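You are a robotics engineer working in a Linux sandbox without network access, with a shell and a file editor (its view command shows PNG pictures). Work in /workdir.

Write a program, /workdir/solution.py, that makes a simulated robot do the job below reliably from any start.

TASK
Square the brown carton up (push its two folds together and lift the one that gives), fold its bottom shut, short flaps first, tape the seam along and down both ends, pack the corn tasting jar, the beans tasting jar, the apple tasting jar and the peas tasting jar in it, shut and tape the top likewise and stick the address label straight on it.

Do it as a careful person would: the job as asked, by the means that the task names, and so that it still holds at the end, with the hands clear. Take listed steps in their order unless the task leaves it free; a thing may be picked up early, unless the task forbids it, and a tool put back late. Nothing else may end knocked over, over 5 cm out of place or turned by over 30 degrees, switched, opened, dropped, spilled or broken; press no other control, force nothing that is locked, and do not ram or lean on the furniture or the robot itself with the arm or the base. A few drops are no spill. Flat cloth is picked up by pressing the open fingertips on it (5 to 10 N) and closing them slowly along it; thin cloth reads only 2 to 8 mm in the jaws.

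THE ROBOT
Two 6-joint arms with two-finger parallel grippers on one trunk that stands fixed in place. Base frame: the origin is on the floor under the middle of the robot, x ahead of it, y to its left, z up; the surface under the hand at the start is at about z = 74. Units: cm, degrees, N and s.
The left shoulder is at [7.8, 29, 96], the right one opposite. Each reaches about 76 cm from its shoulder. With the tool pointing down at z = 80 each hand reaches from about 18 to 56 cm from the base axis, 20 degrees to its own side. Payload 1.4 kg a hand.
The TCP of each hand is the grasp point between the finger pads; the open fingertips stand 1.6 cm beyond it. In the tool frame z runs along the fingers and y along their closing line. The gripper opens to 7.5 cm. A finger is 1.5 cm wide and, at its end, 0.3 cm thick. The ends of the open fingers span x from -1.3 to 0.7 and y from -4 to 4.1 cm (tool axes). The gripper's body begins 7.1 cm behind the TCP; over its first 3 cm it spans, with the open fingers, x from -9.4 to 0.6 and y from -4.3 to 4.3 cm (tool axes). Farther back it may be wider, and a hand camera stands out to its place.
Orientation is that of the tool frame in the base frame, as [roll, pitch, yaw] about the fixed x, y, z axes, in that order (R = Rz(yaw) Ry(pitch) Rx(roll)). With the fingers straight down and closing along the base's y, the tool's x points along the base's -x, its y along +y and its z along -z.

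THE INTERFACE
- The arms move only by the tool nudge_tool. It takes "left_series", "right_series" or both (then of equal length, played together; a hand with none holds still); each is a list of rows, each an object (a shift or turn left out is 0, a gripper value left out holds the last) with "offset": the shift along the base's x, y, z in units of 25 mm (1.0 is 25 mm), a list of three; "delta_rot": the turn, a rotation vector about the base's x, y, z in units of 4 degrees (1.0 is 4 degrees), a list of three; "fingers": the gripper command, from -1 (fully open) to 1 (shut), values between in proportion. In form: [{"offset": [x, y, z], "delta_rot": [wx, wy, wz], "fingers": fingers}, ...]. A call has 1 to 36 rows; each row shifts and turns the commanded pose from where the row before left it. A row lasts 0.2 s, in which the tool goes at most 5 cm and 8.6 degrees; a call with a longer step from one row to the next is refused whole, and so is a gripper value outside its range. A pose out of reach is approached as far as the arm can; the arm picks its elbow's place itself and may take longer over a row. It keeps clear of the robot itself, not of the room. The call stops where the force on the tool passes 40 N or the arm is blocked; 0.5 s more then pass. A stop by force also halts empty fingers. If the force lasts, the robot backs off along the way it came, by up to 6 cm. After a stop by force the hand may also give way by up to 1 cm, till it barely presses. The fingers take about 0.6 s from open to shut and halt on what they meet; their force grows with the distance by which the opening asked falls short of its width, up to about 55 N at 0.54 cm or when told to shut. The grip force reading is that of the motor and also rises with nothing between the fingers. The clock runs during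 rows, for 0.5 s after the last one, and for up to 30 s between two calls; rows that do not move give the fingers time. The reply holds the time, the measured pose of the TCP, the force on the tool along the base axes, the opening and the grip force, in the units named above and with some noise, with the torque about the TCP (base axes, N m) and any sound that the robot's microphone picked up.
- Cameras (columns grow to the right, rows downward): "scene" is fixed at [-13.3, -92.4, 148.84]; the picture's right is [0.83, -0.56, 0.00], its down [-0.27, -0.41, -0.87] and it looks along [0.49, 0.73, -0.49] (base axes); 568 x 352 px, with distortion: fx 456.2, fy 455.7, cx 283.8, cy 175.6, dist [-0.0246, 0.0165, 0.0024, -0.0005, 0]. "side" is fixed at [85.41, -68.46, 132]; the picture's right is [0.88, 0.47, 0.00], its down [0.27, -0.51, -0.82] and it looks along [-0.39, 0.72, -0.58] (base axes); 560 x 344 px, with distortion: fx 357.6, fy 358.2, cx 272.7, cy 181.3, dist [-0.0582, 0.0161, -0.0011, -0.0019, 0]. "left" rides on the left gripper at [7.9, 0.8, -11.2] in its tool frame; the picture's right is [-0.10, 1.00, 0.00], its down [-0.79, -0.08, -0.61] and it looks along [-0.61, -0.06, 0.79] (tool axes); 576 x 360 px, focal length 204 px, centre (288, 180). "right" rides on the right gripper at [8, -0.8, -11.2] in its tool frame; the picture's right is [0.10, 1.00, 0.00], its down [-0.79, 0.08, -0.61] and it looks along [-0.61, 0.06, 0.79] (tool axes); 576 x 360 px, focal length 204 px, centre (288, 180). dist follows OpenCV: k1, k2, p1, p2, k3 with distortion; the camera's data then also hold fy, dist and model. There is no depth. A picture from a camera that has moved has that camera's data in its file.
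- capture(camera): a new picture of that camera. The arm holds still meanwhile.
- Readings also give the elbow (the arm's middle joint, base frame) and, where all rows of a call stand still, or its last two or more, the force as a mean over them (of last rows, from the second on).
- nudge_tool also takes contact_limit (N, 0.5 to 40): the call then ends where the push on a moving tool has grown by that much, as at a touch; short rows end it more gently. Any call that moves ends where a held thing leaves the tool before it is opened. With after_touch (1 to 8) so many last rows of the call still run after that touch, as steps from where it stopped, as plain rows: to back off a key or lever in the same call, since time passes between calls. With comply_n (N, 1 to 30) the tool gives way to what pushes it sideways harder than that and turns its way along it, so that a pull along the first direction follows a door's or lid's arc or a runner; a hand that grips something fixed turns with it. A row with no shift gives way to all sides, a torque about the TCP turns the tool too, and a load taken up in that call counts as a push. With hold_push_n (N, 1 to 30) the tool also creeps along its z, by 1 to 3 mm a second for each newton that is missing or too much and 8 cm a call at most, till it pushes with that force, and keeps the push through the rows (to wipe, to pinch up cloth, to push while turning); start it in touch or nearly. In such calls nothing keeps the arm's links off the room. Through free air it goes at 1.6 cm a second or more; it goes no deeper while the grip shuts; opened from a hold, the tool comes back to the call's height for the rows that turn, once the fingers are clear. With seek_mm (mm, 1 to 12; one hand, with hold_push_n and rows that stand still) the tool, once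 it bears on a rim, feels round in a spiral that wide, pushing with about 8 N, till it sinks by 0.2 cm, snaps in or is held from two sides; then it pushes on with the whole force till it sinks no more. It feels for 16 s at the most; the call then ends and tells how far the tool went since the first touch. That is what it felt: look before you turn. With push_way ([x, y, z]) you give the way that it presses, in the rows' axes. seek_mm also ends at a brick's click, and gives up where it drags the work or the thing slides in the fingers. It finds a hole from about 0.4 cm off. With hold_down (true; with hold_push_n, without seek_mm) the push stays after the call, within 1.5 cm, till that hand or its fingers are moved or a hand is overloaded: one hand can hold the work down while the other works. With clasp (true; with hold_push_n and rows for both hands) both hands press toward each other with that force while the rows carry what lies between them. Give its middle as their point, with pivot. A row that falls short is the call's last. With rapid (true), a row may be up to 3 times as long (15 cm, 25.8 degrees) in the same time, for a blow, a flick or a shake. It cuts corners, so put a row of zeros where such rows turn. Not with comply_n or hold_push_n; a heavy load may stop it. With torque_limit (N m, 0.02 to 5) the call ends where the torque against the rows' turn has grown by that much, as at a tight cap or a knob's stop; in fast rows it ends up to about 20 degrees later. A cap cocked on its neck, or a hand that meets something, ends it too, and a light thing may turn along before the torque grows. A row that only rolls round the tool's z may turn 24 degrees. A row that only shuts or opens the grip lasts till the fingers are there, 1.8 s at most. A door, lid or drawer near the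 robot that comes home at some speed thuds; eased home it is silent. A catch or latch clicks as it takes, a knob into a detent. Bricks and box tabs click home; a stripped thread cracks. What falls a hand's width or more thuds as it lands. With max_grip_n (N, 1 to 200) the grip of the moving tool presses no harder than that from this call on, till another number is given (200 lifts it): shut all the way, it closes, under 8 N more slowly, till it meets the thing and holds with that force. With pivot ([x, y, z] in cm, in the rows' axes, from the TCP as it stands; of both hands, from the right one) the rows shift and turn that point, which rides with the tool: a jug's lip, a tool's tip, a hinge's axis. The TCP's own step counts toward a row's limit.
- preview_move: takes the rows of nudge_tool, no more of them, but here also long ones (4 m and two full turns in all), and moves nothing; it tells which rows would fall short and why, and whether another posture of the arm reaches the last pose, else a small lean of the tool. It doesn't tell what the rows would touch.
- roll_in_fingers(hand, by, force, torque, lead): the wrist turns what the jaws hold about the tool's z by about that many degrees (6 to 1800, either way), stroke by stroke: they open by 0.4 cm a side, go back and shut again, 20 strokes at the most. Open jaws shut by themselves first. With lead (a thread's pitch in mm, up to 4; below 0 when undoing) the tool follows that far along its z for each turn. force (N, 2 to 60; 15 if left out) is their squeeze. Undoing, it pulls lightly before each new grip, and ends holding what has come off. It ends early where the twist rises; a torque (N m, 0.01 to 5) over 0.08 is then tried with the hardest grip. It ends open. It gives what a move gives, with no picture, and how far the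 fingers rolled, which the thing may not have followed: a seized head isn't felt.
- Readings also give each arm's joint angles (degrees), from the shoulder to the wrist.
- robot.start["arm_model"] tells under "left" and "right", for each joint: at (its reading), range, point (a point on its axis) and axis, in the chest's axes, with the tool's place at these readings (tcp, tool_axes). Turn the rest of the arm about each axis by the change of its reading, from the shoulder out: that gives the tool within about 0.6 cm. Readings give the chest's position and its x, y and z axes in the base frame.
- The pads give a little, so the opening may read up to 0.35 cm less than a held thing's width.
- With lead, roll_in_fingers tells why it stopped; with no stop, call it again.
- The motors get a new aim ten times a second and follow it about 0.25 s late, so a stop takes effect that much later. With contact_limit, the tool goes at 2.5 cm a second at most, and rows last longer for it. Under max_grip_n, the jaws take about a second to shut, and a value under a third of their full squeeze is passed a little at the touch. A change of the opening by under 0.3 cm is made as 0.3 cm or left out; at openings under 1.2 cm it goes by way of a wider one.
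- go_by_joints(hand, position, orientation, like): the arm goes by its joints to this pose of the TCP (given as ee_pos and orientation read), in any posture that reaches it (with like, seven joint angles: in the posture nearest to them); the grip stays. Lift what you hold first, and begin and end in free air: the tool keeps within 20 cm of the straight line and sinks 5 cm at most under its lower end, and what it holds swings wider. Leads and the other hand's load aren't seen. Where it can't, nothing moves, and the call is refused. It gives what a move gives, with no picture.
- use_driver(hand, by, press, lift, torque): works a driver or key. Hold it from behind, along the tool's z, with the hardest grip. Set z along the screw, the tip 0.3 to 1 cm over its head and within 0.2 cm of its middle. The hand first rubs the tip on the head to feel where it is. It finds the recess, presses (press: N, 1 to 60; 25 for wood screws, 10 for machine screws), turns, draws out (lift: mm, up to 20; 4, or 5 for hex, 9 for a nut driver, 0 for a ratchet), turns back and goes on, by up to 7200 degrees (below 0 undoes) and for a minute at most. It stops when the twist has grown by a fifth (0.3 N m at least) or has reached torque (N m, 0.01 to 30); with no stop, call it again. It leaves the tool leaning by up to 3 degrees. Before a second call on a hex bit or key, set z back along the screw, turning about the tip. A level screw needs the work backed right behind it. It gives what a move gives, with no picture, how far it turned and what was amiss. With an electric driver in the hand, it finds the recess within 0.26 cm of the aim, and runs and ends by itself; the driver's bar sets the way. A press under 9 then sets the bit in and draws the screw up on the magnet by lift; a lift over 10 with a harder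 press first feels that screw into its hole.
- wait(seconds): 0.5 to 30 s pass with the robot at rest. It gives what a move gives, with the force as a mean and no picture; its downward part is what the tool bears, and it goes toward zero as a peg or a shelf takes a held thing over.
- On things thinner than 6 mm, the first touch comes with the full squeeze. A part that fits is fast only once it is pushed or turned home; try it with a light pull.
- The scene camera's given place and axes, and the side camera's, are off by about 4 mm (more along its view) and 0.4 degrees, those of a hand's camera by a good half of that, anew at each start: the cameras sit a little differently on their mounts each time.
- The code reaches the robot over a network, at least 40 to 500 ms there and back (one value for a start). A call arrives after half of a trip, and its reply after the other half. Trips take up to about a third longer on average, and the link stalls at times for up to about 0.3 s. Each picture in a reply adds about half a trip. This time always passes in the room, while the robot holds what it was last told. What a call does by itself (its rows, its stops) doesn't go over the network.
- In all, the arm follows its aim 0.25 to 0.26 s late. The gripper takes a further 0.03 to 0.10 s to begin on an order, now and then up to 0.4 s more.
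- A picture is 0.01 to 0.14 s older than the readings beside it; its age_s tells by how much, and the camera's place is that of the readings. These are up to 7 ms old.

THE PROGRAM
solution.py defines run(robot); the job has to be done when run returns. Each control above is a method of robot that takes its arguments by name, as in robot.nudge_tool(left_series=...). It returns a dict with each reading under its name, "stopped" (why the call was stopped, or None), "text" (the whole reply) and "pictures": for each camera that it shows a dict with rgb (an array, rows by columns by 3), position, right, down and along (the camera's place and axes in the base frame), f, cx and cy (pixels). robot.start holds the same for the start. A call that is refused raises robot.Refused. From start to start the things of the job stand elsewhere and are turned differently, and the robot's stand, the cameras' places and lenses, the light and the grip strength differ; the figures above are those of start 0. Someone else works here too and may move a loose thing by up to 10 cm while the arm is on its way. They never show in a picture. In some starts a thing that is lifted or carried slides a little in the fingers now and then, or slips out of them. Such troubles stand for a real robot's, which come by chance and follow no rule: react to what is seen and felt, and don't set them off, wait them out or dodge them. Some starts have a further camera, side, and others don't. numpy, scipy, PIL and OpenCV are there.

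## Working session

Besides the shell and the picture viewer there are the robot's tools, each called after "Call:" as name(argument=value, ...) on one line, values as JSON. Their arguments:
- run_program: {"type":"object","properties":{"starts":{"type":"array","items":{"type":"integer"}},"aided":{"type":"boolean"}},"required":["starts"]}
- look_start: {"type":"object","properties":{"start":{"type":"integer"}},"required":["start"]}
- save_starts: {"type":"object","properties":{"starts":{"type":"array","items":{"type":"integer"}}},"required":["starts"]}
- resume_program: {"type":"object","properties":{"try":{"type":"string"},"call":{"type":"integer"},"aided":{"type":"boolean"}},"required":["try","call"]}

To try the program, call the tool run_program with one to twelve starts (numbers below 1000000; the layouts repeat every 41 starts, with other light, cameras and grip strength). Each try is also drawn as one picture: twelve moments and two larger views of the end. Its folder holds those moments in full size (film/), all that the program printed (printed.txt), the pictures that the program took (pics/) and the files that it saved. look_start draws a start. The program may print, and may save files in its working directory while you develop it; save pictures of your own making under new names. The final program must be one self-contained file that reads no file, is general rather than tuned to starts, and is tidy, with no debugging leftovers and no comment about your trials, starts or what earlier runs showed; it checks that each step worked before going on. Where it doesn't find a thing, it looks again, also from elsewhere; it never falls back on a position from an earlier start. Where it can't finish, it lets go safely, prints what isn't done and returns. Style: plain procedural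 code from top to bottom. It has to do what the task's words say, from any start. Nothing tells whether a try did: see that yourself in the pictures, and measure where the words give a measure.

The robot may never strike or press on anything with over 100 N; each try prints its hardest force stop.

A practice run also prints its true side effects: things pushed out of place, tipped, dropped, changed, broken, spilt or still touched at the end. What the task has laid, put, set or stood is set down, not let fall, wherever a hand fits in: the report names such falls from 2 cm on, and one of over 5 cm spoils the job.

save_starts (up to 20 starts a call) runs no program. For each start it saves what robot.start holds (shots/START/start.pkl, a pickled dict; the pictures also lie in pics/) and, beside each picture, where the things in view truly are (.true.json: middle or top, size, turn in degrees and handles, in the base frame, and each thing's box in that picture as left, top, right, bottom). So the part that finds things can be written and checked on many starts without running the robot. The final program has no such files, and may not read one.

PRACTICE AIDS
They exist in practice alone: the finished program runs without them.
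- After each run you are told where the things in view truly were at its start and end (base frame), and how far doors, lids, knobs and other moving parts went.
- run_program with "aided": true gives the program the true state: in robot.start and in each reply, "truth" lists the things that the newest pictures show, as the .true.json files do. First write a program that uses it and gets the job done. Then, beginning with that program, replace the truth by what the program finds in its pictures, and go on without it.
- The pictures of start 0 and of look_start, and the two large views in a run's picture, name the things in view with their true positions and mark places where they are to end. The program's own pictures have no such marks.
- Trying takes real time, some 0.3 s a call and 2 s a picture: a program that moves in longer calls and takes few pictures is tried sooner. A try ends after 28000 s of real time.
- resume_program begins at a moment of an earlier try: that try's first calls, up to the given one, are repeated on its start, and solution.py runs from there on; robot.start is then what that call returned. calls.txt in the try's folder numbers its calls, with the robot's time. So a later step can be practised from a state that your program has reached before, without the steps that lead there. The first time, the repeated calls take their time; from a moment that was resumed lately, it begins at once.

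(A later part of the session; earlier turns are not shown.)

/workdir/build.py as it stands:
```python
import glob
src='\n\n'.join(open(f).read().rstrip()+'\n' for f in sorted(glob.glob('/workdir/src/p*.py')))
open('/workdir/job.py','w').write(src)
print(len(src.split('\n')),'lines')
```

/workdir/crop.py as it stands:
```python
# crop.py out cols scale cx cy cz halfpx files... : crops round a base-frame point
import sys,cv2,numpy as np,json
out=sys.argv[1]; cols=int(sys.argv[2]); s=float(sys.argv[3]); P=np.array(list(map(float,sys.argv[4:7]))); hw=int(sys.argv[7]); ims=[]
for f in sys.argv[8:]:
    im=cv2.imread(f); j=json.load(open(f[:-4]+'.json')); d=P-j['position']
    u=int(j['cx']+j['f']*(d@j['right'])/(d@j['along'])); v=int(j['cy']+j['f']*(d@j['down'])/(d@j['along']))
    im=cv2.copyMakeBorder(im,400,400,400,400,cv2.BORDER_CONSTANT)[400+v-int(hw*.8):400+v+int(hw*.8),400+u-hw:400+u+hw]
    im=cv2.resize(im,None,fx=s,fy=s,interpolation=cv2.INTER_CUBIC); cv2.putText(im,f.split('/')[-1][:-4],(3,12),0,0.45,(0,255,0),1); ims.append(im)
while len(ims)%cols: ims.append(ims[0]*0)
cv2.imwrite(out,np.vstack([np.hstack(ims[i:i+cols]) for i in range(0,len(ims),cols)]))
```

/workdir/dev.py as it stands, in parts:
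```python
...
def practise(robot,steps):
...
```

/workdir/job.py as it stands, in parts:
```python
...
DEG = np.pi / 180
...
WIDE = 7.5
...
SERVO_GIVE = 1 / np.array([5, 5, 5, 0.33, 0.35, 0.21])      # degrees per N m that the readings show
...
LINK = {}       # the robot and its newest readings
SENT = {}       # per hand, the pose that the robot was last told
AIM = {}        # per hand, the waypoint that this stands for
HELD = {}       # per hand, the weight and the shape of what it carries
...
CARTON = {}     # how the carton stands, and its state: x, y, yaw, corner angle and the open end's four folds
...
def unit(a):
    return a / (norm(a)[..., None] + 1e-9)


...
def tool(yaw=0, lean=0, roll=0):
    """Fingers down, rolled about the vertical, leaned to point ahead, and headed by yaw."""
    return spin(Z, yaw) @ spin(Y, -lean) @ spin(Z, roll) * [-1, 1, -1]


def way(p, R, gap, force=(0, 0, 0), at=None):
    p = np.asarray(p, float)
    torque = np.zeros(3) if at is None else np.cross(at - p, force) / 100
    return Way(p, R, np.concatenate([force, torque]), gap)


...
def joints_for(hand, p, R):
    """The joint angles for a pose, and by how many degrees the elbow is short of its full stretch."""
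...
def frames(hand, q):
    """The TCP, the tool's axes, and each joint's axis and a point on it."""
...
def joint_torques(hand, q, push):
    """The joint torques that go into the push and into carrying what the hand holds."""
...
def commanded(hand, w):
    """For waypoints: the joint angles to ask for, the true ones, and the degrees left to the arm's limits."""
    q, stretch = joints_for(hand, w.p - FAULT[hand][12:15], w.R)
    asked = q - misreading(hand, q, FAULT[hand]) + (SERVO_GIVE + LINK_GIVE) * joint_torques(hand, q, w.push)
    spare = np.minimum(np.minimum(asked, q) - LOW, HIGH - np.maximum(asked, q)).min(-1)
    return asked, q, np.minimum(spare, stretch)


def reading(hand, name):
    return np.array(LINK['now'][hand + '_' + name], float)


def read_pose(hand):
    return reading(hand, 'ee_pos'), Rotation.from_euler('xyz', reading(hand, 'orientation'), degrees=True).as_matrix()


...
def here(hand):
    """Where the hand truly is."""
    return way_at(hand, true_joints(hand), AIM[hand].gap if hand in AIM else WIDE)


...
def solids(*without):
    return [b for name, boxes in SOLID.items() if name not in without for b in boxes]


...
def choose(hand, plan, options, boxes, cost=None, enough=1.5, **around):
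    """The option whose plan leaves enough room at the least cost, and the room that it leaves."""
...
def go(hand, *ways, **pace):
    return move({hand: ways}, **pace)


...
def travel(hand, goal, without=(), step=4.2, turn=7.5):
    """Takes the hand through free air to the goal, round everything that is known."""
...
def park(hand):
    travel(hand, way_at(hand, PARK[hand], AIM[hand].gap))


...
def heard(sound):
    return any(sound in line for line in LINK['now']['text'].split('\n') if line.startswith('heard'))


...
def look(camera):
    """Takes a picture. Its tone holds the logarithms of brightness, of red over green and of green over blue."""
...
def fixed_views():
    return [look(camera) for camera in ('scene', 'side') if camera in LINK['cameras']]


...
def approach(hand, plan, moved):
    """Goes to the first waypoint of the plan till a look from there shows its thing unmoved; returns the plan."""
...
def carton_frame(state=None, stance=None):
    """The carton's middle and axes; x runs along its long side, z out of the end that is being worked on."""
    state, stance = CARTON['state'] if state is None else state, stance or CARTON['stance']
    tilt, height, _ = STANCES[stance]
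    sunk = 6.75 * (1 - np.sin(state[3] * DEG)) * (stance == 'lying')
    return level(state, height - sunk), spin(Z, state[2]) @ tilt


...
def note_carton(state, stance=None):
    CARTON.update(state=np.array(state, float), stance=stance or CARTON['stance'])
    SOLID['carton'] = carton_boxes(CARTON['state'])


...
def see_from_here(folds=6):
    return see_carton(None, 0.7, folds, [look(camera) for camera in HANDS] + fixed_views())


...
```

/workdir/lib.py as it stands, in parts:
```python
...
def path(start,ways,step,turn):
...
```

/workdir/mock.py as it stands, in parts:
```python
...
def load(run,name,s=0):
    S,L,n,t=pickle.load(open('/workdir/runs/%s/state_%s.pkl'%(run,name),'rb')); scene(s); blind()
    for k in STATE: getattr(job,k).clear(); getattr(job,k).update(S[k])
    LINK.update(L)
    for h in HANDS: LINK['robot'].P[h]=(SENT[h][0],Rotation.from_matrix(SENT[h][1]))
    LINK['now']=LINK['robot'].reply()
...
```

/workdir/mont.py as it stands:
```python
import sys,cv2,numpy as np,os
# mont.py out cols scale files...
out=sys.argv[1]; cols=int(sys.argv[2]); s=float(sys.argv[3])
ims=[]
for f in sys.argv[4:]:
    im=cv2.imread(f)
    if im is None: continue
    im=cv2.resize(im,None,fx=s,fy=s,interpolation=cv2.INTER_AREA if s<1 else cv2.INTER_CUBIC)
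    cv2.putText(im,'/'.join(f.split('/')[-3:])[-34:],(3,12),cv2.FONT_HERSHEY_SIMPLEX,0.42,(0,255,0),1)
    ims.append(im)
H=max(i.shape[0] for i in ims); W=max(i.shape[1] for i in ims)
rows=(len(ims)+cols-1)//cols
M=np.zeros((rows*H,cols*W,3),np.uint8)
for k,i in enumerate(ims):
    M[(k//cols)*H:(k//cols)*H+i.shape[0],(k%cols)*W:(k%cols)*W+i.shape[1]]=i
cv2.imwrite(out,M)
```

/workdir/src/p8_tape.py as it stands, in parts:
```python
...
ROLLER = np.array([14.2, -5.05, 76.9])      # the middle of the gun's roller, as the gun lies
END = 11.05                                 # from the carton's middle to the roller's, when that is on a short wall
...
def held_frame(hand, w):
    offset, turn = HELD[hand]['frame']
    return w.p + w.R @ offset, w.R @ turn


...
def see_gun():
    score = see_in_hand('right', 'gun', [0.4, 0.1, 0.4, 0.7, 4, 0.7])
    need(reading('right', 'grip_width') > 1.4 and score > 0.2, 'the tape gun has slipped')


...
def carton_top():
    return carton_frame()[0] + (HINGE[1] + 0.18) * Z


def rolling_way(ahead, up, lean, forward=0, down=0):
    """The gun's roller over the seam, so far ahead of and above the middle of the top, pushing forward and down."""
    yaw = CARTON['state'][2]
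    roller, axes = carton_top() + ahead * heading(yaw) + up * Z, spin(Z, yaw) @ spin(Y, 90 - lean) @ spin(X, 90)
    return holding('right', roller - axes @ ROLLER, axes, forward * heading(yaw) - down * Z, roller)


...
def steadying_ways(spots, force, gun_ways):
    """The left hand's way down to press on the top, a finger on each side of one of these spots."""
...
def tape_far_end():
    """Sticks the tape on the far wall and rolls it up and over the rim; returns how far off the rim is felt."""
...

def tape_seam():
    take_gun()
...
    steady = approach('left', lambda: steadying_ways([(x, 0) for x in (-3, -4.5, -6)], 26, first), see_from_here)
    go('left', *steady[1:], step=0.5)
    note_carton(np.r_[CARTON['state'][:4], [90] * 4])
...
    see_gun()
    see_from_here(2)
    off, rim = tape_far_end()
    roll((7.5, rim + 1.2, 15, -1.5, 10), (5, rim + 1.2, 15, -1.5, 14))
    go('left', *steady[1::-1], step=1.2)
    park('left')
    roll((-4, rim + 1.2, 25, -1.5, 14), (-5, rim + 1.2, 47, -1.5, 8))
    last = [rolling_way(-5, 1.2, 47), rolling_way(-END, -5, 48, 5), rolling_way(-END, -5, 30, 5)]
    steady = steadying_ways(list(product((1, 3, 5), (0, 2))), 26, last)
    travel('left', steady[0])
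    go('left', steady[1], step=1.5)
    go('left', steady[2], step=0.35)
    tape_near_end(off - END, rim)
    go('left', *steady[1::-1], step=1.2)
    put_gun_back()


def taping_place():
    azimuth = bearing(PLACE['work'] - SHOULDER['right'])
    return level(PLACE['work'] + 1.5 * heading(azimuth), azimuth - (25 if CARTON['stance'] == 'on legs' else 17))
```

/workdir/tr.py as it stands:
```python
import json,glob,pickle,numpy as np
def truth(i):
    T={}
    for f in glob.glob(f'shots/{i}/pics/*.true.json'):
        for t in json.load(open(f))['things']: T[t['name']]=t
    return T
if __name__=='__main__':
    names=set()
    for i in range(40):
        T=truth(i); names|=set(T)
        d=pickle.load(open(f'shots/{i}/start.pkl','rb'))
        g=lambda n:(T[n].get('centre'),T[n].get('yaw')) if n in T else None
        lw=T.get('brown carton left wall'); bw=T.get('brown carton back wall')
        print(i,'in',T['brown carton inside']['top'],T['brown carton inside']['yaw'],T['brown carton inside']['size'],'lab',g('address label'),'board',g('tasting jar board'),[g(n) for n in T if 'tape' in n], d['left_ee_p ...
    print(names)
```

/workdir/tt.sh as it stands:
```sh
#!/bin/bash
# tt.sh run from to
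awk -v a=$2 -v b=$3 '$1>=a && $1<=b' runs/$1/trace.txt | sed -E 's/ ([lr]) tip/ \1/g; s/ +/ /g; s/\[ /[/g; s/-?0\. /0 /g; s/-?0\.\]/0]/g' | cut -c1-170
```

View /workdir/runs/099_start9/film.png

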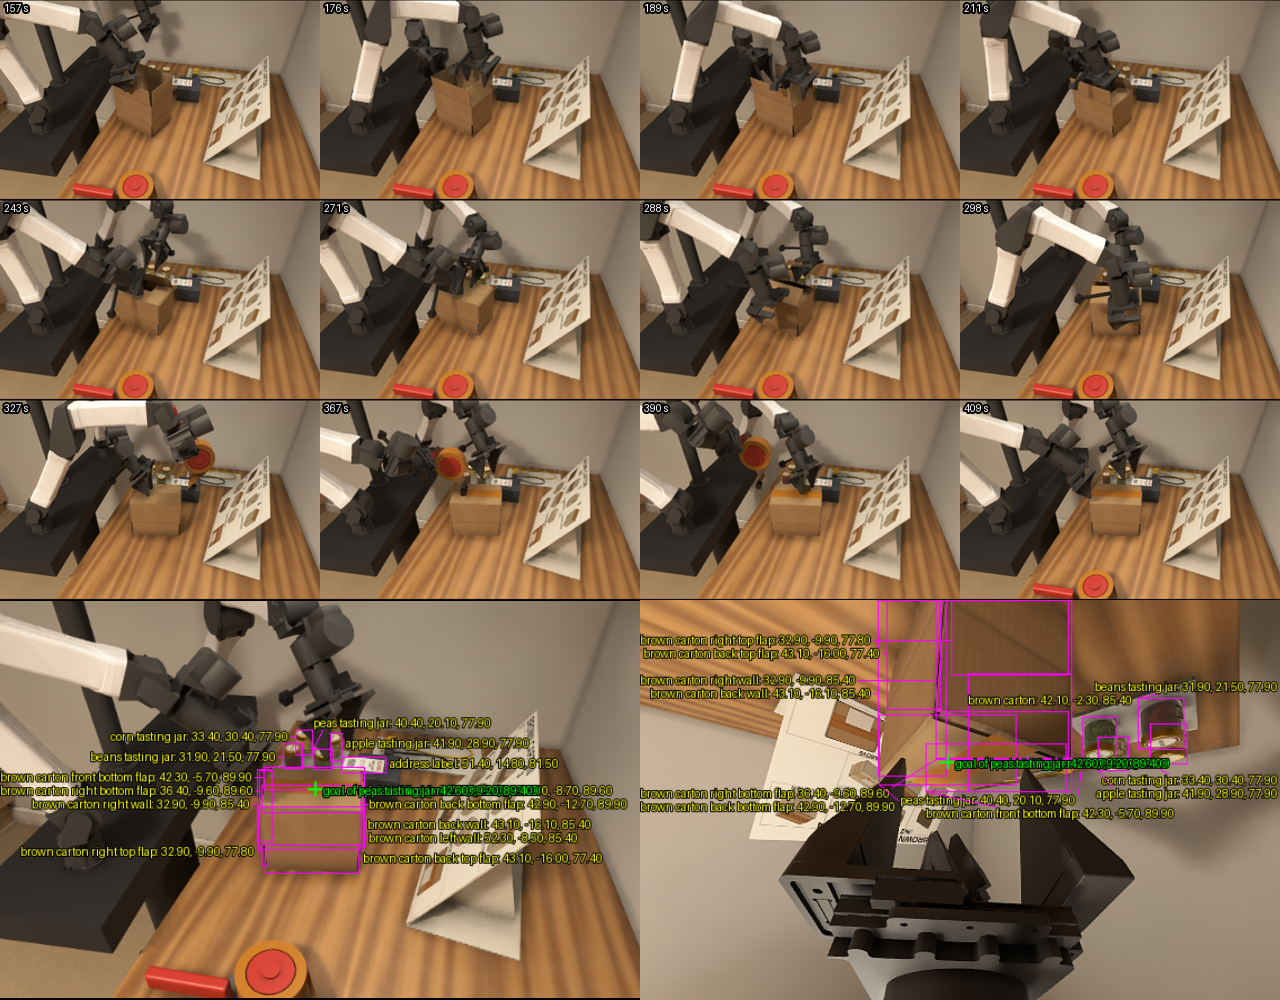

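```bash
cd /workdir && ls runs/099_start9/pics | grep png | tail -12; ./tt.sh 099_start9 223 256 | cut -c1-150; cat runs/099_start9/printed.txt | tail -3
```

```text
246_right.png
247_scene.png
248_side.png
252_right.png
253_left.png
254_right.png
255_scene.png
256_side.png
284_right.png
290_right.png
291_scene.png
292_side.png
223 roll r[54.4 -5.7 104.1] d[0 0.1 -0.4] F[4 0 -3] T[0 0.2 0 ] w2.2
224 roll r[51.7 -6. 104.2] d[0.3 0 -0.4] F[2 1 -5] T[0.2 -0.7 -0.1] w2.2
225 roll r[51.6 -6. 108.1] d[0.1 0 -0.5] F[3 0 -4] T[0 -0.7 0 ] w2.2
226 roll r[51.6 -6.1 108.5] d[0.2 0 -0.4] F[2 1 -5] T[0 -0.6 0 ] w2.2
227 roll r[51.6 -6.1 108.9] d[0.2 0 -0.5] F[3 0 -5] T[0 -0.7 0 ] w2.2
228 roll r[51.3 -5.9 109.7] d[-0.1 0.1 0 ] F[1 0 -2] T[-0.1 -0.6 0 ] w2.2
229 roll r[49.8 -6.2 110 ] d[0.4 0 -0.2] F[6 1 -1] T[0.2 -0.5 0 ] w2.2
230 roll r[48.9 -6.1 110.8] d[-0.4 0.1 0.1] F[4 -1 3] T[-0.2 -0.1 0 ] w2.2
231 roll r[45.6 -6.1 110.6] d[0.2 0.3 0.5] F[2 0 11] T[-0.2 -0.9 0 ] w2.2
232 tape_seam l[39.8 -8.9 97. ] d[-0.2 0 -0.1] F[0 0 0] T[0 0 0] w4.8
233 travel l[32.6 27.8 96.4] d[0.1 -0.2 0.3] F[1 0 1] T[0 0 0.1] w4.8
235 roll r[25. -8.1 106.3] d[-0.3 0.1 0.3] F[2 1 4] T[0 -1. 0.1] w2.2
236 travel l[47.2 -6.8 97.2] d[-0.5 0.2 0.2] F[-2 2 -1] T[0 0 -0.1] w6.2
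237 tape_seam l[47.5 -7. 91.7] d[-0.3 0 0.2] F[-2 2 0] T[0 0 0] w6.2
238 tape_seam l[47. -6.9 89.6] d[-0.7 0.1 -0.8] F[-5 3 31] T[-0.1 -0.1 0 ] w6.2
239 roll r[19.4 -8.9 102.7] d[0 -0.2 -0.8] F[-2 -1 -3] T[0 0.6 0 ] w2.2
240 roll r[19.4 -8.9 98.9] d[0.1 -0.3 -0.6] F[-2 0 -3] T[0 0.6 0 ] w2.2
241 roll r[20.3 -8.8 99.5] d[0.1 -0.2 -0.6] F[-2 1 -3] T[0 0.6 0 ] w2.2
242 roll r[21.1 -8.7 100.1] d[0 -0.1 -0.6] F[-4 2 -5] T[0 0.6 0 ] w2.2
243 roll r[21.7 -8.5 100.7] d[-0.2 -0.1 -0.6] F[-2 0 -6] T[0 0.6 0.1] w2.2
244 roll r[22.1 -8.4 112.9] d[-0.1 0 -0.5] F[0 0 -5] T[0 0.2 0 ] w2.2
245 tape_seam l[47.6 -7.1 97.3] d[-0.1 0 0.4] F[-2 2 -2] T[0 0 0] w6.2
246 travel r[31.7 -44.8 83.3] d[-0.8 0.2 -0.2] F[1 0 -3] T[0 0.3 0 ] w2.2
248 put_gun_back r[31.8 -44.8 76.4] d[-0.7 0 -0.1] F[0 0 -3] T[0 0.4 0 ] w2.2
249 put_gun_back r[32.4 -44.8 74.6] d[-0.2 0.1 0.1] F[-4 -1 14] T[0.4 0.1 0.1] w2.2
250 set_jaws r[32.1 -44.7 74.4] d[-0.4 0.2 -0.1] F[1 0 -1] T[0 0 0] w5.5
251 put_gun_back r[32.3 -44.7 83.3] d[-0.3 0.2 -0.2] F[0 0 -2] T[0 0 0] w5.5
252 travel r[32.9 -14.5 93.3] d[-0.3 0 -0.1] F[1 0 0] T[0 0 0] w7.5
244 [-13.3   5.   30. ] -> [-13.7   4.4] -0.4 [-0.  0. -5.]  
inhand 0.52 [-0.83  0.17  0.44] [-0.07 -0.69  0.21]
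== taped n256 t409
```

```bash
cd /workdir && P=runs/099_start9/pics; python3 crop.py tmp/m.png 3 3 42.6 -9 86 75 $P/290_right.png $P/291_scene.png $P/292_side.png
```

```text
(no output)
```

View /workdir/tmp/m.png

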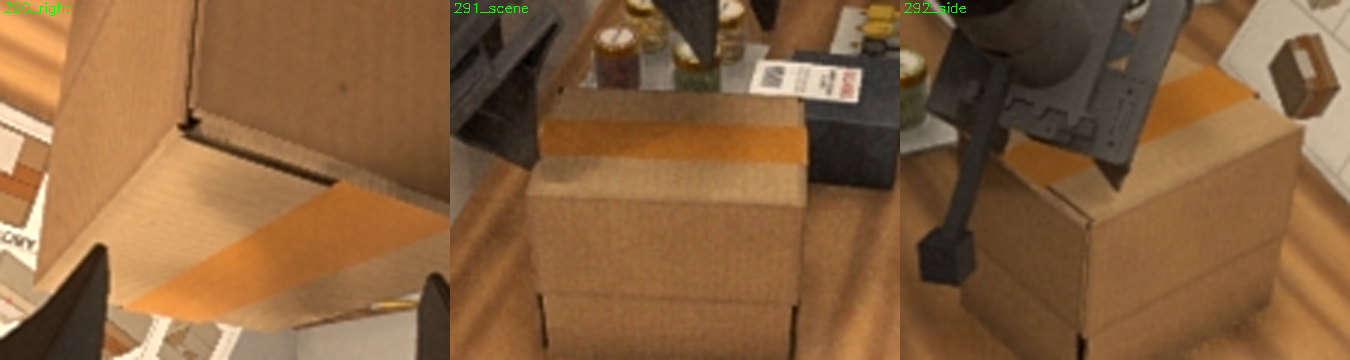

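```bash
cd /workdir && grep -l snap runs/*/printed.txt; ls notes* *.md 2>/dev/null; R=$(grep -l snap runs/*/printed.txt | tail -2 | head -1); cat $R | cut -c1-110 | tail -42; ls $(dirname $R)/pics | grep png | tail
```

```text
runs/046_start13/printed.txt
runs/049_start13/printed.txt
runs/050_start13/printed.txt
runs/052_start13/printed.txt
runs/053_start13/printed.txt
runs/099_start9/printed.txt
l p[ 42.8 -11.1  92.1] F[0. 0. 6.]
l p[ 42.4 -11.2  90.6] F[-0.  0. 21.]
held O [ 47.5 -11.4  85.4] a [-1.   -0.01 -0.  ] c [ 0.  0. -1.] sh 87 B: l94 r93 f90 b90 T: r0
off [-0.86 -0.69 -1.06]
free [13.   0.1 -3.7] tq 0.19 Fz -2 L 20  
at [12.1  0.  -3.2] tq -0.03 Fz -3 L 20  
H-2.5 [11.9  0.1 -3.2] tq -0.41 Fz -5 L 20  
H-4.8 [11.5  0.2 -3.2] tq -0.62 Fz -4 L 20  
H-6.0 [11.4  0.2 -3.3] tq -0.76 Fz 0 L 21  
up [11.1  0.1 -0.8] tq -0.65 Fz -4 L 20 rip 
z0.2 [10.7  0.5  0.8] tq -0.58 Fz -4 L 19 rip 
level -0.14809286974248137 wall 11.099809975808498
over [7.1 0.4 1.5] tq -0.22 Fz 4 L 20 rip 
top [-4.9  0.4  1.6] tq -0.63 Fz 3 L 0 ripriprip 
mid O [ 47.4 -11.1  85.4] a [-1.   -0.03 -0.  ] c [ 0. -0. -1.] sh 87 B: l94 r93 f90 b90 T: r0 f1
l p[49.  -7.3 90.3] F[ 0.  5. 23.]
top [-6.2 -0.2  1.4] tq -0.51 Fz 2 L 22 rip 
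s-9.4 [-13.   -0.4  -1.8] tq 0.23 Fz -4 L 22  
low [-12.3   0.   -1.8] tq 0.35 Fz -3 L 21  
low [-12.2   0.   -2.2] tq 0.38 Fz -3 L 22  
at [-11.3   0.   -2.4] tq 0.30 Fz -5 L 22  
H2.5 [-10.7  -0.3  -2.1] tq 0.42 Fz -3 L 21  
H5.0 [-10.5  -0.4  -1.9] tq 0.76 Fz -4 L 22  
H7.5 [-10.4  -0.3  -1.8] tq 0.94 Fz -4 L 22 rip 
H9.2 [-10.2  -0.5  -1.6] tq 1.07 Fz -5 L 22  
down [-10.2  -0.5  -2.6] tq 1.15 Fz -3 L 21  
down [-10.2  -0.4  -4. ] tq 1.01 Fz -3 L 21 rip 
lam45 [-10.2  -0.3  -4.2] tq 0.95 Fz -5 L 21  
lam42 [-10.2  -0.3  -4.3] tq 0.97 Fz -5 L 21  
lam39 [-10.2  -0.2  -4.4] tq 0.95 Fz -6 L 21  snap
off [-13.5   0.1   4.2] tq 0.29 Fz -5 L 21  
end O [ 47.4 -11.1  85.4] a [-1.   -0.02  0.  ] c [-0. -0. -1.] sh 87 B: l94 r93 f90 b90 T: r0 f2ls: cannot access 'runs/053_start13/pics': No such file or directory
```

```bash
cd /workdir && ls runs/05[2-6]*/ runs/05[2-6]*/film | head -60 | tr '\n' ' '; ls runs/05[2-6]*/pics 2>/dev/null | grep png | tr '\n' ' ' | cut -c1-900; sed -n 1,12p runs/099_start9/printed.txt | grep -i note
```

```text
runs/052_start13/: calls.txt film.png log.pkl printed.txt solution.py truth.pkl truthlog.pkl  runs/053_start13/: calls.txt film.png log.pkl printed.txt solution.py truth.pkl truthlog.pkl  runs/054_start13/: calls.txt film.png log.pkl printed.txt solution.py truth.pkl truthlog.pkl  runs/055_start13/: calls.txt film.png log.pkl printed.txt solution.py truth.pkl truthlog.pkl  runs/056_start13/: calls.txt film.png log.pkl printed.txt solution.py truth.pkl truthlog.pkl ls: cannot access 'runs/05[2-6]*/film': No such file or directory
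```

View /workdir/runs/054_start13/film.png

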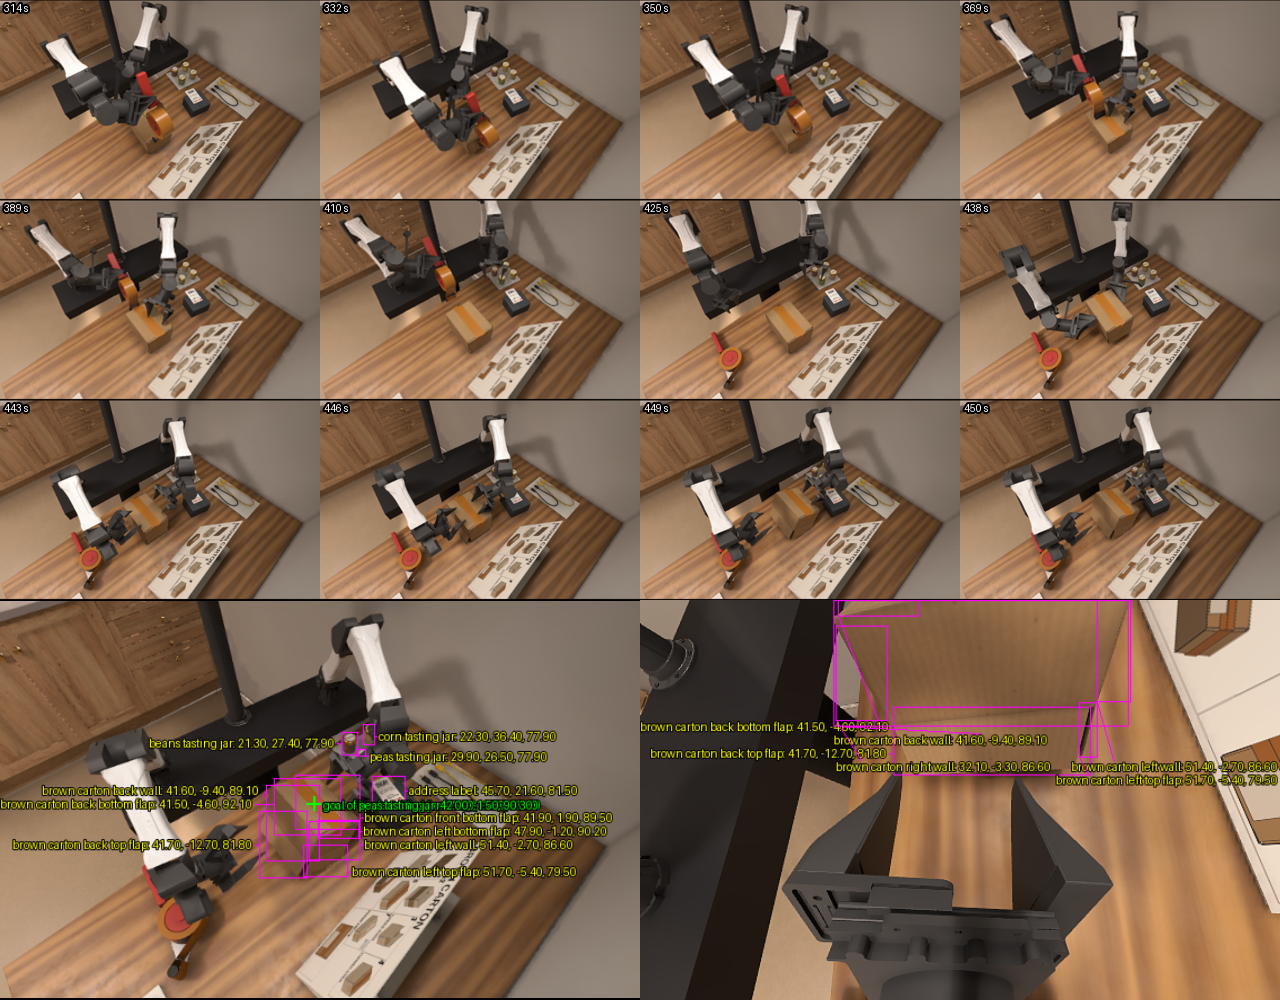

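```bash
cd /workdir && cp solution.py tmp/sol_tape.py && cat > solution.py <<'E'
import sys; sys.path.insert(0,'/workdir')
from dev import *
def ends():
    park('left'); o,ax=carton_frame()
    for sg in (1,-1):
        t=o+ax@[9.85*sg,0,2]
        def plan(y,l,r,d,up):
            R=tool(y,l,r); c=t+ax@[d*sg,0,up]
            return [way(c-R@[7.9,0,-11.2],R,WIDE)]
        def cost(y,l,r,d,up):
            R=tool(y,l,r); v=unit(-ax@[d*sg,0,up]); return 3*(1-v@(R@[-0.61,0,0.79]))-d/10
        b,rm=choose('right',plan,product((-20,10,40),(0,20,40,60),(-180,-135,-90,-45,0,45,90,135),(4,7,10),(10,15,20)),solids(),cost,other=[AIM['left']]); print(b,rm)
        travel('right',plan(*b)[0]); look('right')
def run(robot):
    practise(robot,[('taped',0),('x',ends)])
E
```

```text
(no output)
```

Call:
resume_program(try="099_start9", call=256)

```text
start 9: the program ran to its end; ended at 425 s after 6 calls; force stops 0; side effects: none; picture: runs/100_start9/film.png
truly, at the start (base frame, cm): corn tasting jar middle [33.4, 30.4, 77.9], turned -100.0 degrees; brown carton inside top [35.9, -7.3, 81.1], turned -117.0 degrees; beans tasting jar middle [31.9, 21.5, 77.9], turned -100.0 degrees; apple tasting jar middle [41.9, 28.9, 77.9], turned -100.0 degrees; peas tasting jar middle [40.4, 20.1, 77.9], turned -100.0 degrees; address label middle [51.4, 14.8, 81.5], turned -93.0 degrees; brown carton left bottom flap middle [33.9, -3.1, 74.8], turned to 0.0 degrees (shut 90.0, open 0.0); brown carton front bottom flap middle [32.3, -5.4, 74.2], turned to 0.0 degrees (shut 90.0, open 0.0); brown carton left wall middle [40.7, -6.6, 74.8], turned to 2.0 degrees (shut 90.0, open 0.0); brown carton back bottom flap middle [26.1, -17.4, 75.0], turned to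 0.0 degrees (shut 90.0, open 0.0); brown carton right bottom flap middle [25.2, -20.1, 74.4], turned to -0.0 degrees (shut 90.0, open 0.0); brown carton back wall middle [33.3, -21.1, 75.0], turned to 178.0 degrees (shut 90.0, open 0.0); tasting jar board middle [36.9, 25.2, 74.4], turned -100.0 degrees; brown carton left top flap middle [47.4, -10.1, 74.8], turned to 0.0 degrees (shut 90.0, open 0.0); brown carton front top flap middle [46.5, -12.7, 74.2], turned to 0.0 degrees (shut 90.0, open 0.0); brown carton right wall middle [32.0, -23.6, 74.4], turned to 2.0 degrees (shut 90.0, open 0.0)
truly, at the end (base frame, cm): brown carton middle [42.1, -2.3, 85.4], turned -176.0 degrees; corn tasting jar middle [33.4, 30.4, 77.9], turned -100.0 degrees; brown carton inside top [42.6, -9.2, 89.4], turned -176.0 degrees; beans tasting jar middle [31.9, 21.5, 77.9], turned -100.0 degrees; apple tasting jar middle [41.9, 28.9, 77.9], turned -100.0 degrees; peas tasting jar middle [40.4, 20.1, 77.9], turned -100.0 degrees; address label middle [51.4, 14.8, 81.5], turned -93.0 degrees; brown carton right bottom flap middle [36.4, -9.6, 89.6], turned to 90.0 degrees (shut 90.0, open 0.0); brown carton right wall middle [32.9, -9.9, 85.4], turned to 89.9 degrees (shut 90.0, open 0.0); brown carton front bottom flap middle [42.3, -5.7, 89.9], turned to 90.3 degrees (shut 90.0, open 0.0); brown carton back bottom flap middle [42.9, -12.7, 89.9], turned to 90.4 degrees (shut 90.0, open 0.0); brown carton right top flap middle [32.9, -9.9, 77.8], turned to 0.1 degrees (shut 90.0, open 0.0); brown carton back wall middle [43.1, -16.1, 85.4], turned to 90.1 degrees (shut 90.0, open 0.0); brown carton left bottom flap middle [48.8, -8.7, 89.6], turned to 90.0 degrees (shut 90.0,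 open 0.0); brown carton front top flap middle [42.1, -2.2, 77.4], turned to -0.9 degrees (shut 90.0, open 0.0); tasting jar board middle [36.9, 25.2, 74.4], turned -100.0 degrees
truly, parts that move: brown carton left bottom flap turns from 90 (shut) to 0 (open) degrees: 0 at the start, 0 to 90 on the way, 90 at the end; brown carton front bottom flap turns from 90 (shut) to 0 (open) degrees: 0 at the start, 0 to 90.3 on the way, 90.3 at the end; brown carton left wall turns from 90 (shut) to 0 (open) degrees: 2 at the start, 2 to 89.9 on the way, 89.9 at the end; brown carton back bottom flap turns from 90 (shut) to 0 (open) degrees: 0 at the start, 0 to 90.4 on the way, 90.4 at the end; brown carton right bottom flap turns from 90 (shut) to 0 (open) degrees: -0 at the start, -0 to 90 on the way, 90 at the end; brown carton back wall turns from 90 (shut) to 0 (open) degrees: 178 at the start, 90.1 to 178 on the way, 90.1 at the end; brown carton left top flap turns from 90 (shut) to 0 (open) degrees: 0 at the start, 0 to 0 on the way, -0 at the end; brown carton front top flap turns from 90 (shut) to 0 (open) degrees: 0 at the start, -4.1 to 1.8 on the way, -0.9 at the end
(40, 20, -135, 7, 15) 2.226114024887528
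(-20, 40, 135, 10, 20) 5.219630241744675
== x n262 t425
```

```bash
cd /workdir && python3 mont.py tmp/m.png 2 1.1 $(ls runs/100_start9/pics/*right.png | tail -2)
```

```text
(no output)
```

View /workdir/tmp/m.png

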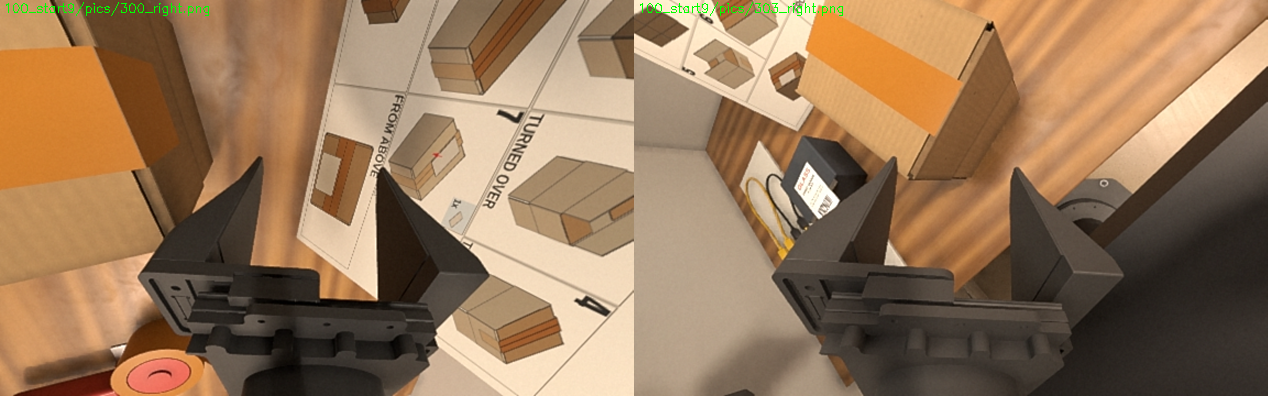

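```bash
cd /workdir && python3 - <<'E'
s=open('src/p8_tape.py').read()
a=s.index('def tape_seam():'); b=s.index('def taping_place')
s=s[:a]+'''def tape_far_half():
    first = [rolling_way(END + 3, 4, 23), rolling_way(END, -5, 15, -5), rolling_way(5, 1.2, 15, 0, 14)]
    steady = approach('left', lambda: steadying_ways([(x, 0) for x in (-3, -4.5, -6)], 26, first), see_from_here)
    go('left', *steady[1:], step=0.5)
    note_carton(np.r_[CARTON['state'][:4], [90] * 4])
    travel('right', rolling_way(END + 3, 4, 23), step=3)
    see_gun()
    see_from_here(2)
    off, rim = tape_far_end()
    roll((7.5, 1.2, 15, -1.5, 10), (5, 1.2, 15, -1.5, 14))
    go('left', *steady[1::-1], step=1.2)
    park('left')
    roll((-4, 1.2, 25, -1.5, 14), (-5, 1.2, 47, -1.5, 8))


def steady_far_half():
    last = [rolling_way(-5, 1.2, 47), rolling_way(-END, -5, 48, 5), rolling_way(-END, -5, 30, 5)]
    steady = steadying_ways(list(product((1, 3, 5), (0, 2))), 26, last)
    travel('left', steady[0])
    go('left', steady[1], step=1.5)
    go('left', steady[2], step=0.35)


'''+s[b:]
open('src/p8_tape.py','w').write(s)
E
python3 build.py; cat >> dev.py <<'E'
def log_rolls():
    r0=job.roll
    def roll(*a,**k):
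        r=r0(*a,**k); o,ax=held_frame('right',here('right')); A=carton_frame()[1]; side=((o+ax@ROLLER-carton_top())@A)[1]
        print(LINK['robot'].n,*['%g'%x for x in np.round(a[-1],1)],'-> %.1f %.1f y%.1f'%(*r,side),'F%d %d'%tuple((reading('right','force')@A)[::2]),'T%.2f'%(reading('right','wrist_torque')@A)[1],'rip'*LINK['now']['text'].split('heard')[-1].count(' rip')*heard('rip'),'snap'*heard('snap')); return r
    job.roll=roll
E
grep -h -A2 heard runs/099_start9/*.txt | head; cat > solution.py <<'E'
import sys; sys.path.insert(0,'/workdir')
from dev import *
def near():
    roll=job.roll
    roll((-8,1.2,48,-1.5,8)); print(LINK['now']['text'].split('heard')[-1][:200]); roll((-9,1.2,48,-1.5,7))
    for a in range(0,91,15):
        s,c=np.sin(a*DEG),np.cos(a*DEG); roll((-9.85-1.2*s,1.2*c,48,7*s-1.5*c,7*c+1.5*s))
    for z in (-1,-2,-3,-4,-5,-6): roll((-END,z,48,7,1.5))
    for lean in range(45,20,-3):
        roll((-END,-6,lean,6,1.5))
        if heard('snap'): break
    roll((-END,-6,lean),(-END-2.5,-6,lean-4),(-END-2.5,5,30),step=1); fixed_views()
def run(robot):
    log_rolls()
    practise(robot,[('shifted',0),('gun',take_gun),('far',lambda:(tape_far_half(),steady_far_half())),('x',near)])
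E
```

```text
1627 lines
```

Call:
resume_program(try="099_start9", call=201)

```text
start 9: the program ran to its end; ended at 405 s after 61 calls; force stops 0; side effects: gift back bottom is still touched; gift front bottom is still touched; gift gun is still touched; picture: runs/101_start9/film.png
truly, at the start (base frame, cm): corn tasting jar middle [33.4, 30.4, 77.9], turned -100.0 degrees; brown carton inside top [35.9, -7.3, 81.1], turned -117.0 degrees; beans tasting jar middle [31.9, 21.5, 77.9], turned -100.0 degrees; apple tasting jar middle [41.9, 28.9, 77.9], turned -100.0 degrees; peas tasting jar middle [40.4, 20.1, 77.9], turned -100.0 degrees; address label middle [51.4, 14.8, 81.5], turned -93.0 degrees; brown carton left bottom flap middle [33.9, -3.1, 74.8], turned to 0.0 degrees (shut 90.0, open 0.0); brown carton front bottom flap middle [32.3, -5.4, 74.2], turned to 0.0 degrees (shut 90.0, open 0.0); brown carton left wall middle [40.7, -6.6, 74.8], turned to 2.0 degrees (shut 90.0, open 0.0); brown carton back bottom flap middle [26.1, -17.4, 75.0], turned to 0.0 degrees (shut 90.0, open 0.0); brown carton right bottom flap middle [25.2, -20.1, 74.4], turned to -0.0 degrees (shut 90.0, open 0.0); brown carton back wall middle [33.3, -21.1, 75.0], turned to 178.0 degrees (shut 90.0, open 0.0); tasting jar board middle [36.9, 25.2, 74.4], turned -100.0 degrees; brown carton left top flap middle [47.4, -10.1, 74.8], turned to 0.0 degrees (shut 90.0, open 0.0); brown carton front top flap middle [46.5, -12.7, 74.2], turned to 0.0 degrees (shut 90.0, open 0.0); brown carton right wall middle [32.0, -23.6, 74.4], turned to 2.0 degrees (shut 90.0, open 0.0)
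truly, at the end (base frame, cm): brown carton middle [42.1, -2.6, 85.4], turned -176.0 degrees; corn tasting jar middle [33.4, 30.4, 77.9], turned -100.0 degrees; brown carton inside top [42.6, -9.5, 89.3], turned -176.0 degrees; beans tasting jar middle [31.9, 21.5, 77.9], turned -100.0 degrees; apple tasting jar middle [41.9, 28.9, 77.9], turned -100.0 degrees; peas tasting jar middle [40.4, 20.1, 77.9], turned -100.0 degrees; address label middle [51.4, 14.8, 81.5], turned -93.0 degrees; brown carton front bottom flap middle [42.4, -6.0, 89.9], turned to 90.3 degrees (shut 90.0, open 0.0); brown carton left bottom flap middle [48.9, -9.0, 89.6], turned to 90.0 degrees (shut 90.0, open 0.0); brown carton back bottom flap middle [42.9, -13.0, 89.9], turned to 90.4 degrees (shut 90.0, open 0.0); red tape gun middle [25.6, -10.6, 109.4], turned 2.0 degrees; brown carton left wall middle [52.3, -8.8, 85.4], turned to 89.9 degrees (shut 90.0, open 0.0); brown carton right bottom flap middle [36.4, -10.0, 89.6], turned to 90.0 degrees (shut 90.0, open 0.0); brown carton back wall middle [43.1, -16.4, 85.4], turned to 90.1 degrees (shut 90.0, open 0.0); brown carton right wall middle [33.0, -10.2, 85.4], turned to 89.9 degrees (shut 90.0, open 0.0); brown carton left top flap middle [52.3, -8.8, 77.8], turned to -0.0 degrees (shut 90.0, open 0.0)
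truly, parts that move: brown carton left bottom flap turns from 90 (shut) to 0 (open) degrees: 0 at the start, 0 to 90 on the way, 90 at the end; brown carton front bottom flap turns from 90 (shut) to 0 (open) degrees: 0 at the start, 0 to 90.3 on the way, 90.3 at the end; brown carton left wall turns from 90 (shut) to 0 (open) degrees: 2 at the start, 2 to 89.9 on the way, 89.9 at the end; brown carton back bottom flap turns from 90 (shut) to 0 (open) degrees: 0 at the start, 0 to 90.4 on the way, 90.4 at the end; brown carton right bottom flap turns from 90 (shut) to 0 (open) degrees: -0 at the start, -0 to 90 on the way, 90 at the end; brown carton back wall turns from 90 (shut) to 0 (open) degrees: 178 at the start, 90.1 to 178 on the way, 90.1 at the end; brown carton left top flap turns from 90 (shut) to 0 (open) degrees: 0 at the start, 0 to 0 on the way, -0 at the end; brown carton front top flap turns from 90 (shut) to 0 (open) degrees: 0 at the start, 0 to 1.8 on the way, 1 at the end
== gun n210 t311
see 0.50 no truth
see 0.40 no truth
224 14 -5 15 -> 13.8 -5.4 y-0.5 F0 -3 T0.18  
225 11 -5 15 -5 -> 11.4 -5.4 y-0.5 F7 -2 T-0.66  
226 11 -1 15 -5 -1.5 -> 11.3 -1.4 y-0.5 F3 -3 T-0.61 riprip 
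227 11 -0.6 15 -5 -1.5 -> 11.4 -1.0 y-0.6 F1 -4 T-0.63  
228 11 -0.2 15 -5 -1.5 -> 11.2 -0.5 y-0.5 F1 -4 T-0.62  
229 11 0.1 15 -5 -1.5 -> 10.4 0.3 y0.3 F2 -3 T-0.46 rip 
230 9 0.7 15 -2 4 -> 10.2 0.8 y0.1 F4 1 T-0.49  
231 9 1.1 15 -2 4 -> 7.7 1.0 y0.5 F1 4 T0.03 rip 
232 5 1.2 15 -1.5 14 -> 5.7 1.0 y0.5 F3 9 T-0.56 rip 
236 -5 1.2 47 -1.5 8 -> -5.3 1.3 y0.4 F1 4 T-0.75 rip 
== far n240 t376
241 -8 1.2 48 -1.5 8 -> -8.4 0.9 y0.1 F1 3 T-0.77 rip 
: rip
242 -9 1.2 48 -1.5 7 -> -12.4 -2.4 y-0.4 F1 -3 T0.25  
243 -9.8 1.2 48 -1.5 7 -> -14.4 -3.7 y-1.3 F0 -3 T0.27  
244 -10.2 1.2 48 0.4 7.1 -> -13.9 -3.5 y-1.6 F0 -4 T0.30  
245 -10.4 1 48 2.2 6.8 -> -12.9 -2.8 y-2.1 F0 -5 T0.32  
246 -10.7 0.8 48 3.9 6 -> -11.7 -2.0 y-2.0 F0 -2 T0.37  
247 -10.9 0.6 48 5.3 4.8 -> -11.1 -1.4 y-2.2 F0 -4 T0.36  
248 -11 0.3 48 6.4 3.3 -> -11.1 -1.2 y-1.8 F-1 -2 T0.67  
249 -11 0 48 7 1.5 -> -11.0 -1.0 y-1.2 F-2 -5 T0.82  
250 -11 -1 48 7 1.5 -> -11.0 -1.5 y-1.0 F-1 -3 T0.79 rip 
251 -11 -2 48 7 1.5 -> -11.0 -2.5 y-0.9 F-2 -2 T0.81  
252 -11 -3 48 7 1.5 -> -11.1 -3.6 y-0.9 F-2 -2 T0.81  
253 -11 -4 48 7 1.5 -> -11.0 -4.4 y-1.0 F-2 -2 T0.75  
254 -11 -5 48 7 1.5 -> -11.0 -5.4 y-1.0 F-2 -4 T0.79  
255 -11 -6 48 7 1.5 -> -11.0 -6.4 y-1.0 F-3 -1 T0.77  
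256 -11 -6 45 6 1.5 -> -11.0 -6.7 y-0.9 F-3 -4 T0.80  
257 -11 -6 42 6 1.5 -> -11.0 -6.5 y-0.9 F-2 -7 T0.76  
258 -11 -6 39 6 1.5 -> -11.1 -6.6 y-0.8 F-4 -4 T0.83  snap
259 -13.6 5 30 -> -14.1 4.3 y-0.5 F0 -5 T0.23  
== x n262 t404
```

```bash
cd /workdir && P=runs/101_start9/pics; python3 crop.py tmp/m.png 3 4 36 -9 88 50 $(ls $P/*.png | tail -2); ls runs/101_start9/film; grep -c . runs/101_start9/calls.txt; tail -22 runs/101_start9/calls.txt | tr '\n' ';'
```

```text
00_282s.png
01_298s.png
02_315s.png
03_315s.png
04_315s.png
05_328s.png
06_347s.png
07_368s.png
08_388s.png
09_388s.png
10_403s.png
11_405s.png
262
241 378.8 s nudge_tool;242 380.1 s nudge_tool;243 381.3 s nudge_tool;244 382.4 s nudge_tool;245 383.4 s nudge_tool;246 384.5 s nudge_tool;247 385.6 s nudge_tool;248 386.6 s nudge_tool;249 387.7 s nudge_tool;250 389.0 s nudge_tool;251 390.2 s nudge_tool;252 391.5 s nudge_tool;253 392.8 s nudge_tool;254 394.0 s nudge_tool;255 395.3 s nudge_tool;256 396.6 s nudge_tool;257 397.8 s nudge_tool;258 399.1 s nudge_tool;259 403.1 s nudge_tool;260 403.3 s capture;261 403.5 s capture;262 404.7 s wait;
```

View /workdir/tmp/m.png

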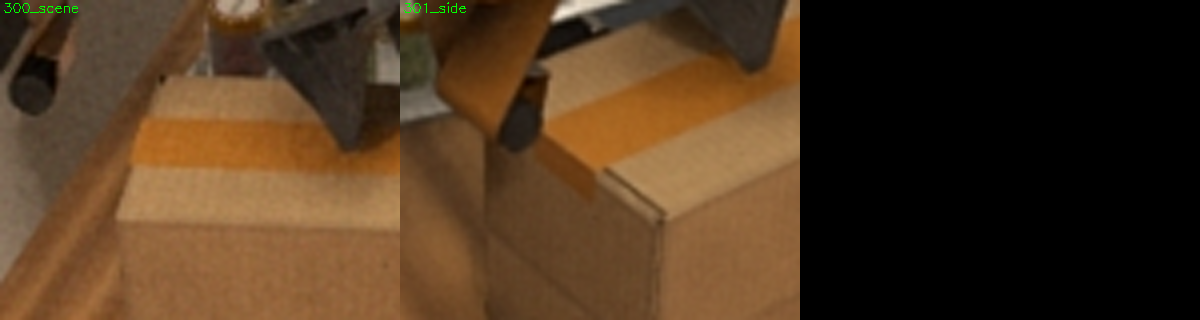

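```bash
cd /workdir && cat > tmp/t7.py <<'E'
import sys; sys.path.insert(0,'/workdir')
from mock import *
load('101_start9','far',9)
A=carton_frame()[1]
def C(ahead,up,lean):
    w=rolling_way(ahead,up,lean); _,q,sp=commanded('right',w); p,R,ax,pts=frames('right',q); r=carton_top()+A@[ahead,0,up]
    J=np.cross(ax,r-pts)@A; return (J.T*(SERVO_GIVE+LINK_GIVE)*DEG)@J/100,q,sp,J
for a in ((END,-5,15),(5,1.2,15),(-8,1.2,48),(-END,-4,48),(-END,-4,55),(-END,-4,62)):
    c,q,sp,J=C(*a); print(a,q.round(),sp.round()); print(c.round(2).tolist(),J[3:].round().tolist())
E
python3 tmp/t7.py; ./tt.sh 101_start9 246 252 | cut -c1-150
```

```text
(11.05, -5, 15) [ 7. 36. 69. 56. 31. 95.] 23.0
[[0.87, -0.11, 0.17], [-0.11, 0.46, 0.22], [0.17, 0.22, 0.3]] [[-32.0, -2.0, -7.0], [6.0, -25.0, -15.0], [-14.0, 1.0, -1.0]]
(5, 1.2, 15) [ 8. 21. 77. 62. 32. 96.] 22.0
[[0.86, -0.11, 0.15], [-0.11, 0.44, 0.22], [0.15, 0.22, 0.28]] [[-32.0, -2.0, -7.0], [7.0, -25.0, -15.0], [-14.0, 1.0, -1.0]]
(-8, 1.2, 48) [ 14. -50. 150.  23.  38. 100.] 18.0
[[0.59, -0.19, 0.43], [-0.19, 0.4, 0.16], [0.43, 0.16, 0.64]] [[-23.0, -4.0, -26.0], [15.0, -25.0, -7.0], [-11.0, 1.0, -9.0]]
(-11.05, -4, 48) [ 17. -62. 164.  19.  40. 102.] 11.0
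[[0.59, -0.18, 0.45], [-0.18, 0.39, 0.17], [0.45, 0.17, 0.66]] [[-22.0, -5.0, -26.0], [15.0, -24.0, -6.0], [-11.0, 1.0, -9.0]]
(-11.05, -4, 55) [ 20. -76. 171.  19.  44. 102.] 4.0
[[0.49, -0.2, 0.44], [-0.2, 0.4, 0.16], [0.44, 0.16, 0.79]] [[-19.0, -5.0, -30.0], [16.0, -24.0, -4.0], [-10.0, 1.0, -10.0]]
(-11.05, -4, 62) [ 25. -95. 177.  26.  49. 102.] -7.0
[[0.4, -0.21, 0.4], [-0.21, 0.4, 0.14], [0.4, 0.14, 0.92]] [[-16.0, -6.0, -32.0], [16.0, -24.0, -2.0], [-9.0, 1.0, -11.0]]
246 roll r[20 -9.2 104.4] d[0.5 -0.5 -1.9] F[0 0 -3] T[0 0.4 0 ] w2.2
247 roll r[20 -9.2 104.5] d[0.7 -0.5 -1.5] F[0 0 -4] T[0 0.4 0 ] w2.2
248 roll r[19.7 -9.1 104.5] d[0.5 -0.4 -1.2] F[-1 0 -3] T[0 0.7 0 ] w2.2
249 roll r[19.4 -9. 104.6] d[0.3 -0.3 -0.8] F[-2 0 -6] T[0 0.8 0 ] w2.2
250 roll r[19.2 -8.9 103.9] d[0.1 -0.2 -0.5] F[-2 -1 -4] T[0 0.8 0 ] w2.2
251 roll r[19.1 -8.8 102.9] d[0 -0.1 -0.5] F[-2 -1 -3] T[0 0.8 0 ] w2.2
252 roll r[19.1 -8.8 101.8] d[0 -0.1 -0.6] F[-2 -1 -3] T[0 0.8 0 ] w2.2
```

```bash
cd /workdir && cat > solution.py <<'E'
import sys; sys.path.insert(0,'/workdir')
from dev import *
def near():
    roll=job.roll; HELD['right']['weight']=4.1
    def st():
        q=joints_for('right',*read_pose('right'))[0]; s=(joints_for('right',*SENT['right'])[0]-q)/SERVO_GIVE; h=HELD.pop('right')
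        print('   strain',s[3:],'read',joint_torques('right',q,-np.r_[reading('right','force'),reading('right','wrist_torque')])[3:]); HELD['right']=h
    roll((-8,1.2,48,-1.5,8)); roll((-9.5,1.2,48,-1.5,6)); roll((-END-1,-0.8,48)); st(); roll((-END,-0.8,48)); roll((-END,-0.8,48,5)); st(); roll((-END,-0.8,48,9)); st()
    for z in (-2,-3,-4,-5.5): roll((-END,z,48,9,1))
    st()
    for lean in range(45,20,-3):
        roll((-END,-5.5,lean,7,1))
        if heard('snap'): break
    roll((-END,-5.5,lean),(-END-2.5,-5.5,lean-4),(-END-4.5,5,30),step=1); fixed_views()
def run(robot):
    log_rolls()
    practise(robot,[('shifted',0),('gun',take_gun),('far',lambda:(tape_far_half(),steady_far_half())),('x',near)])
E
```

```text
(no output)
```

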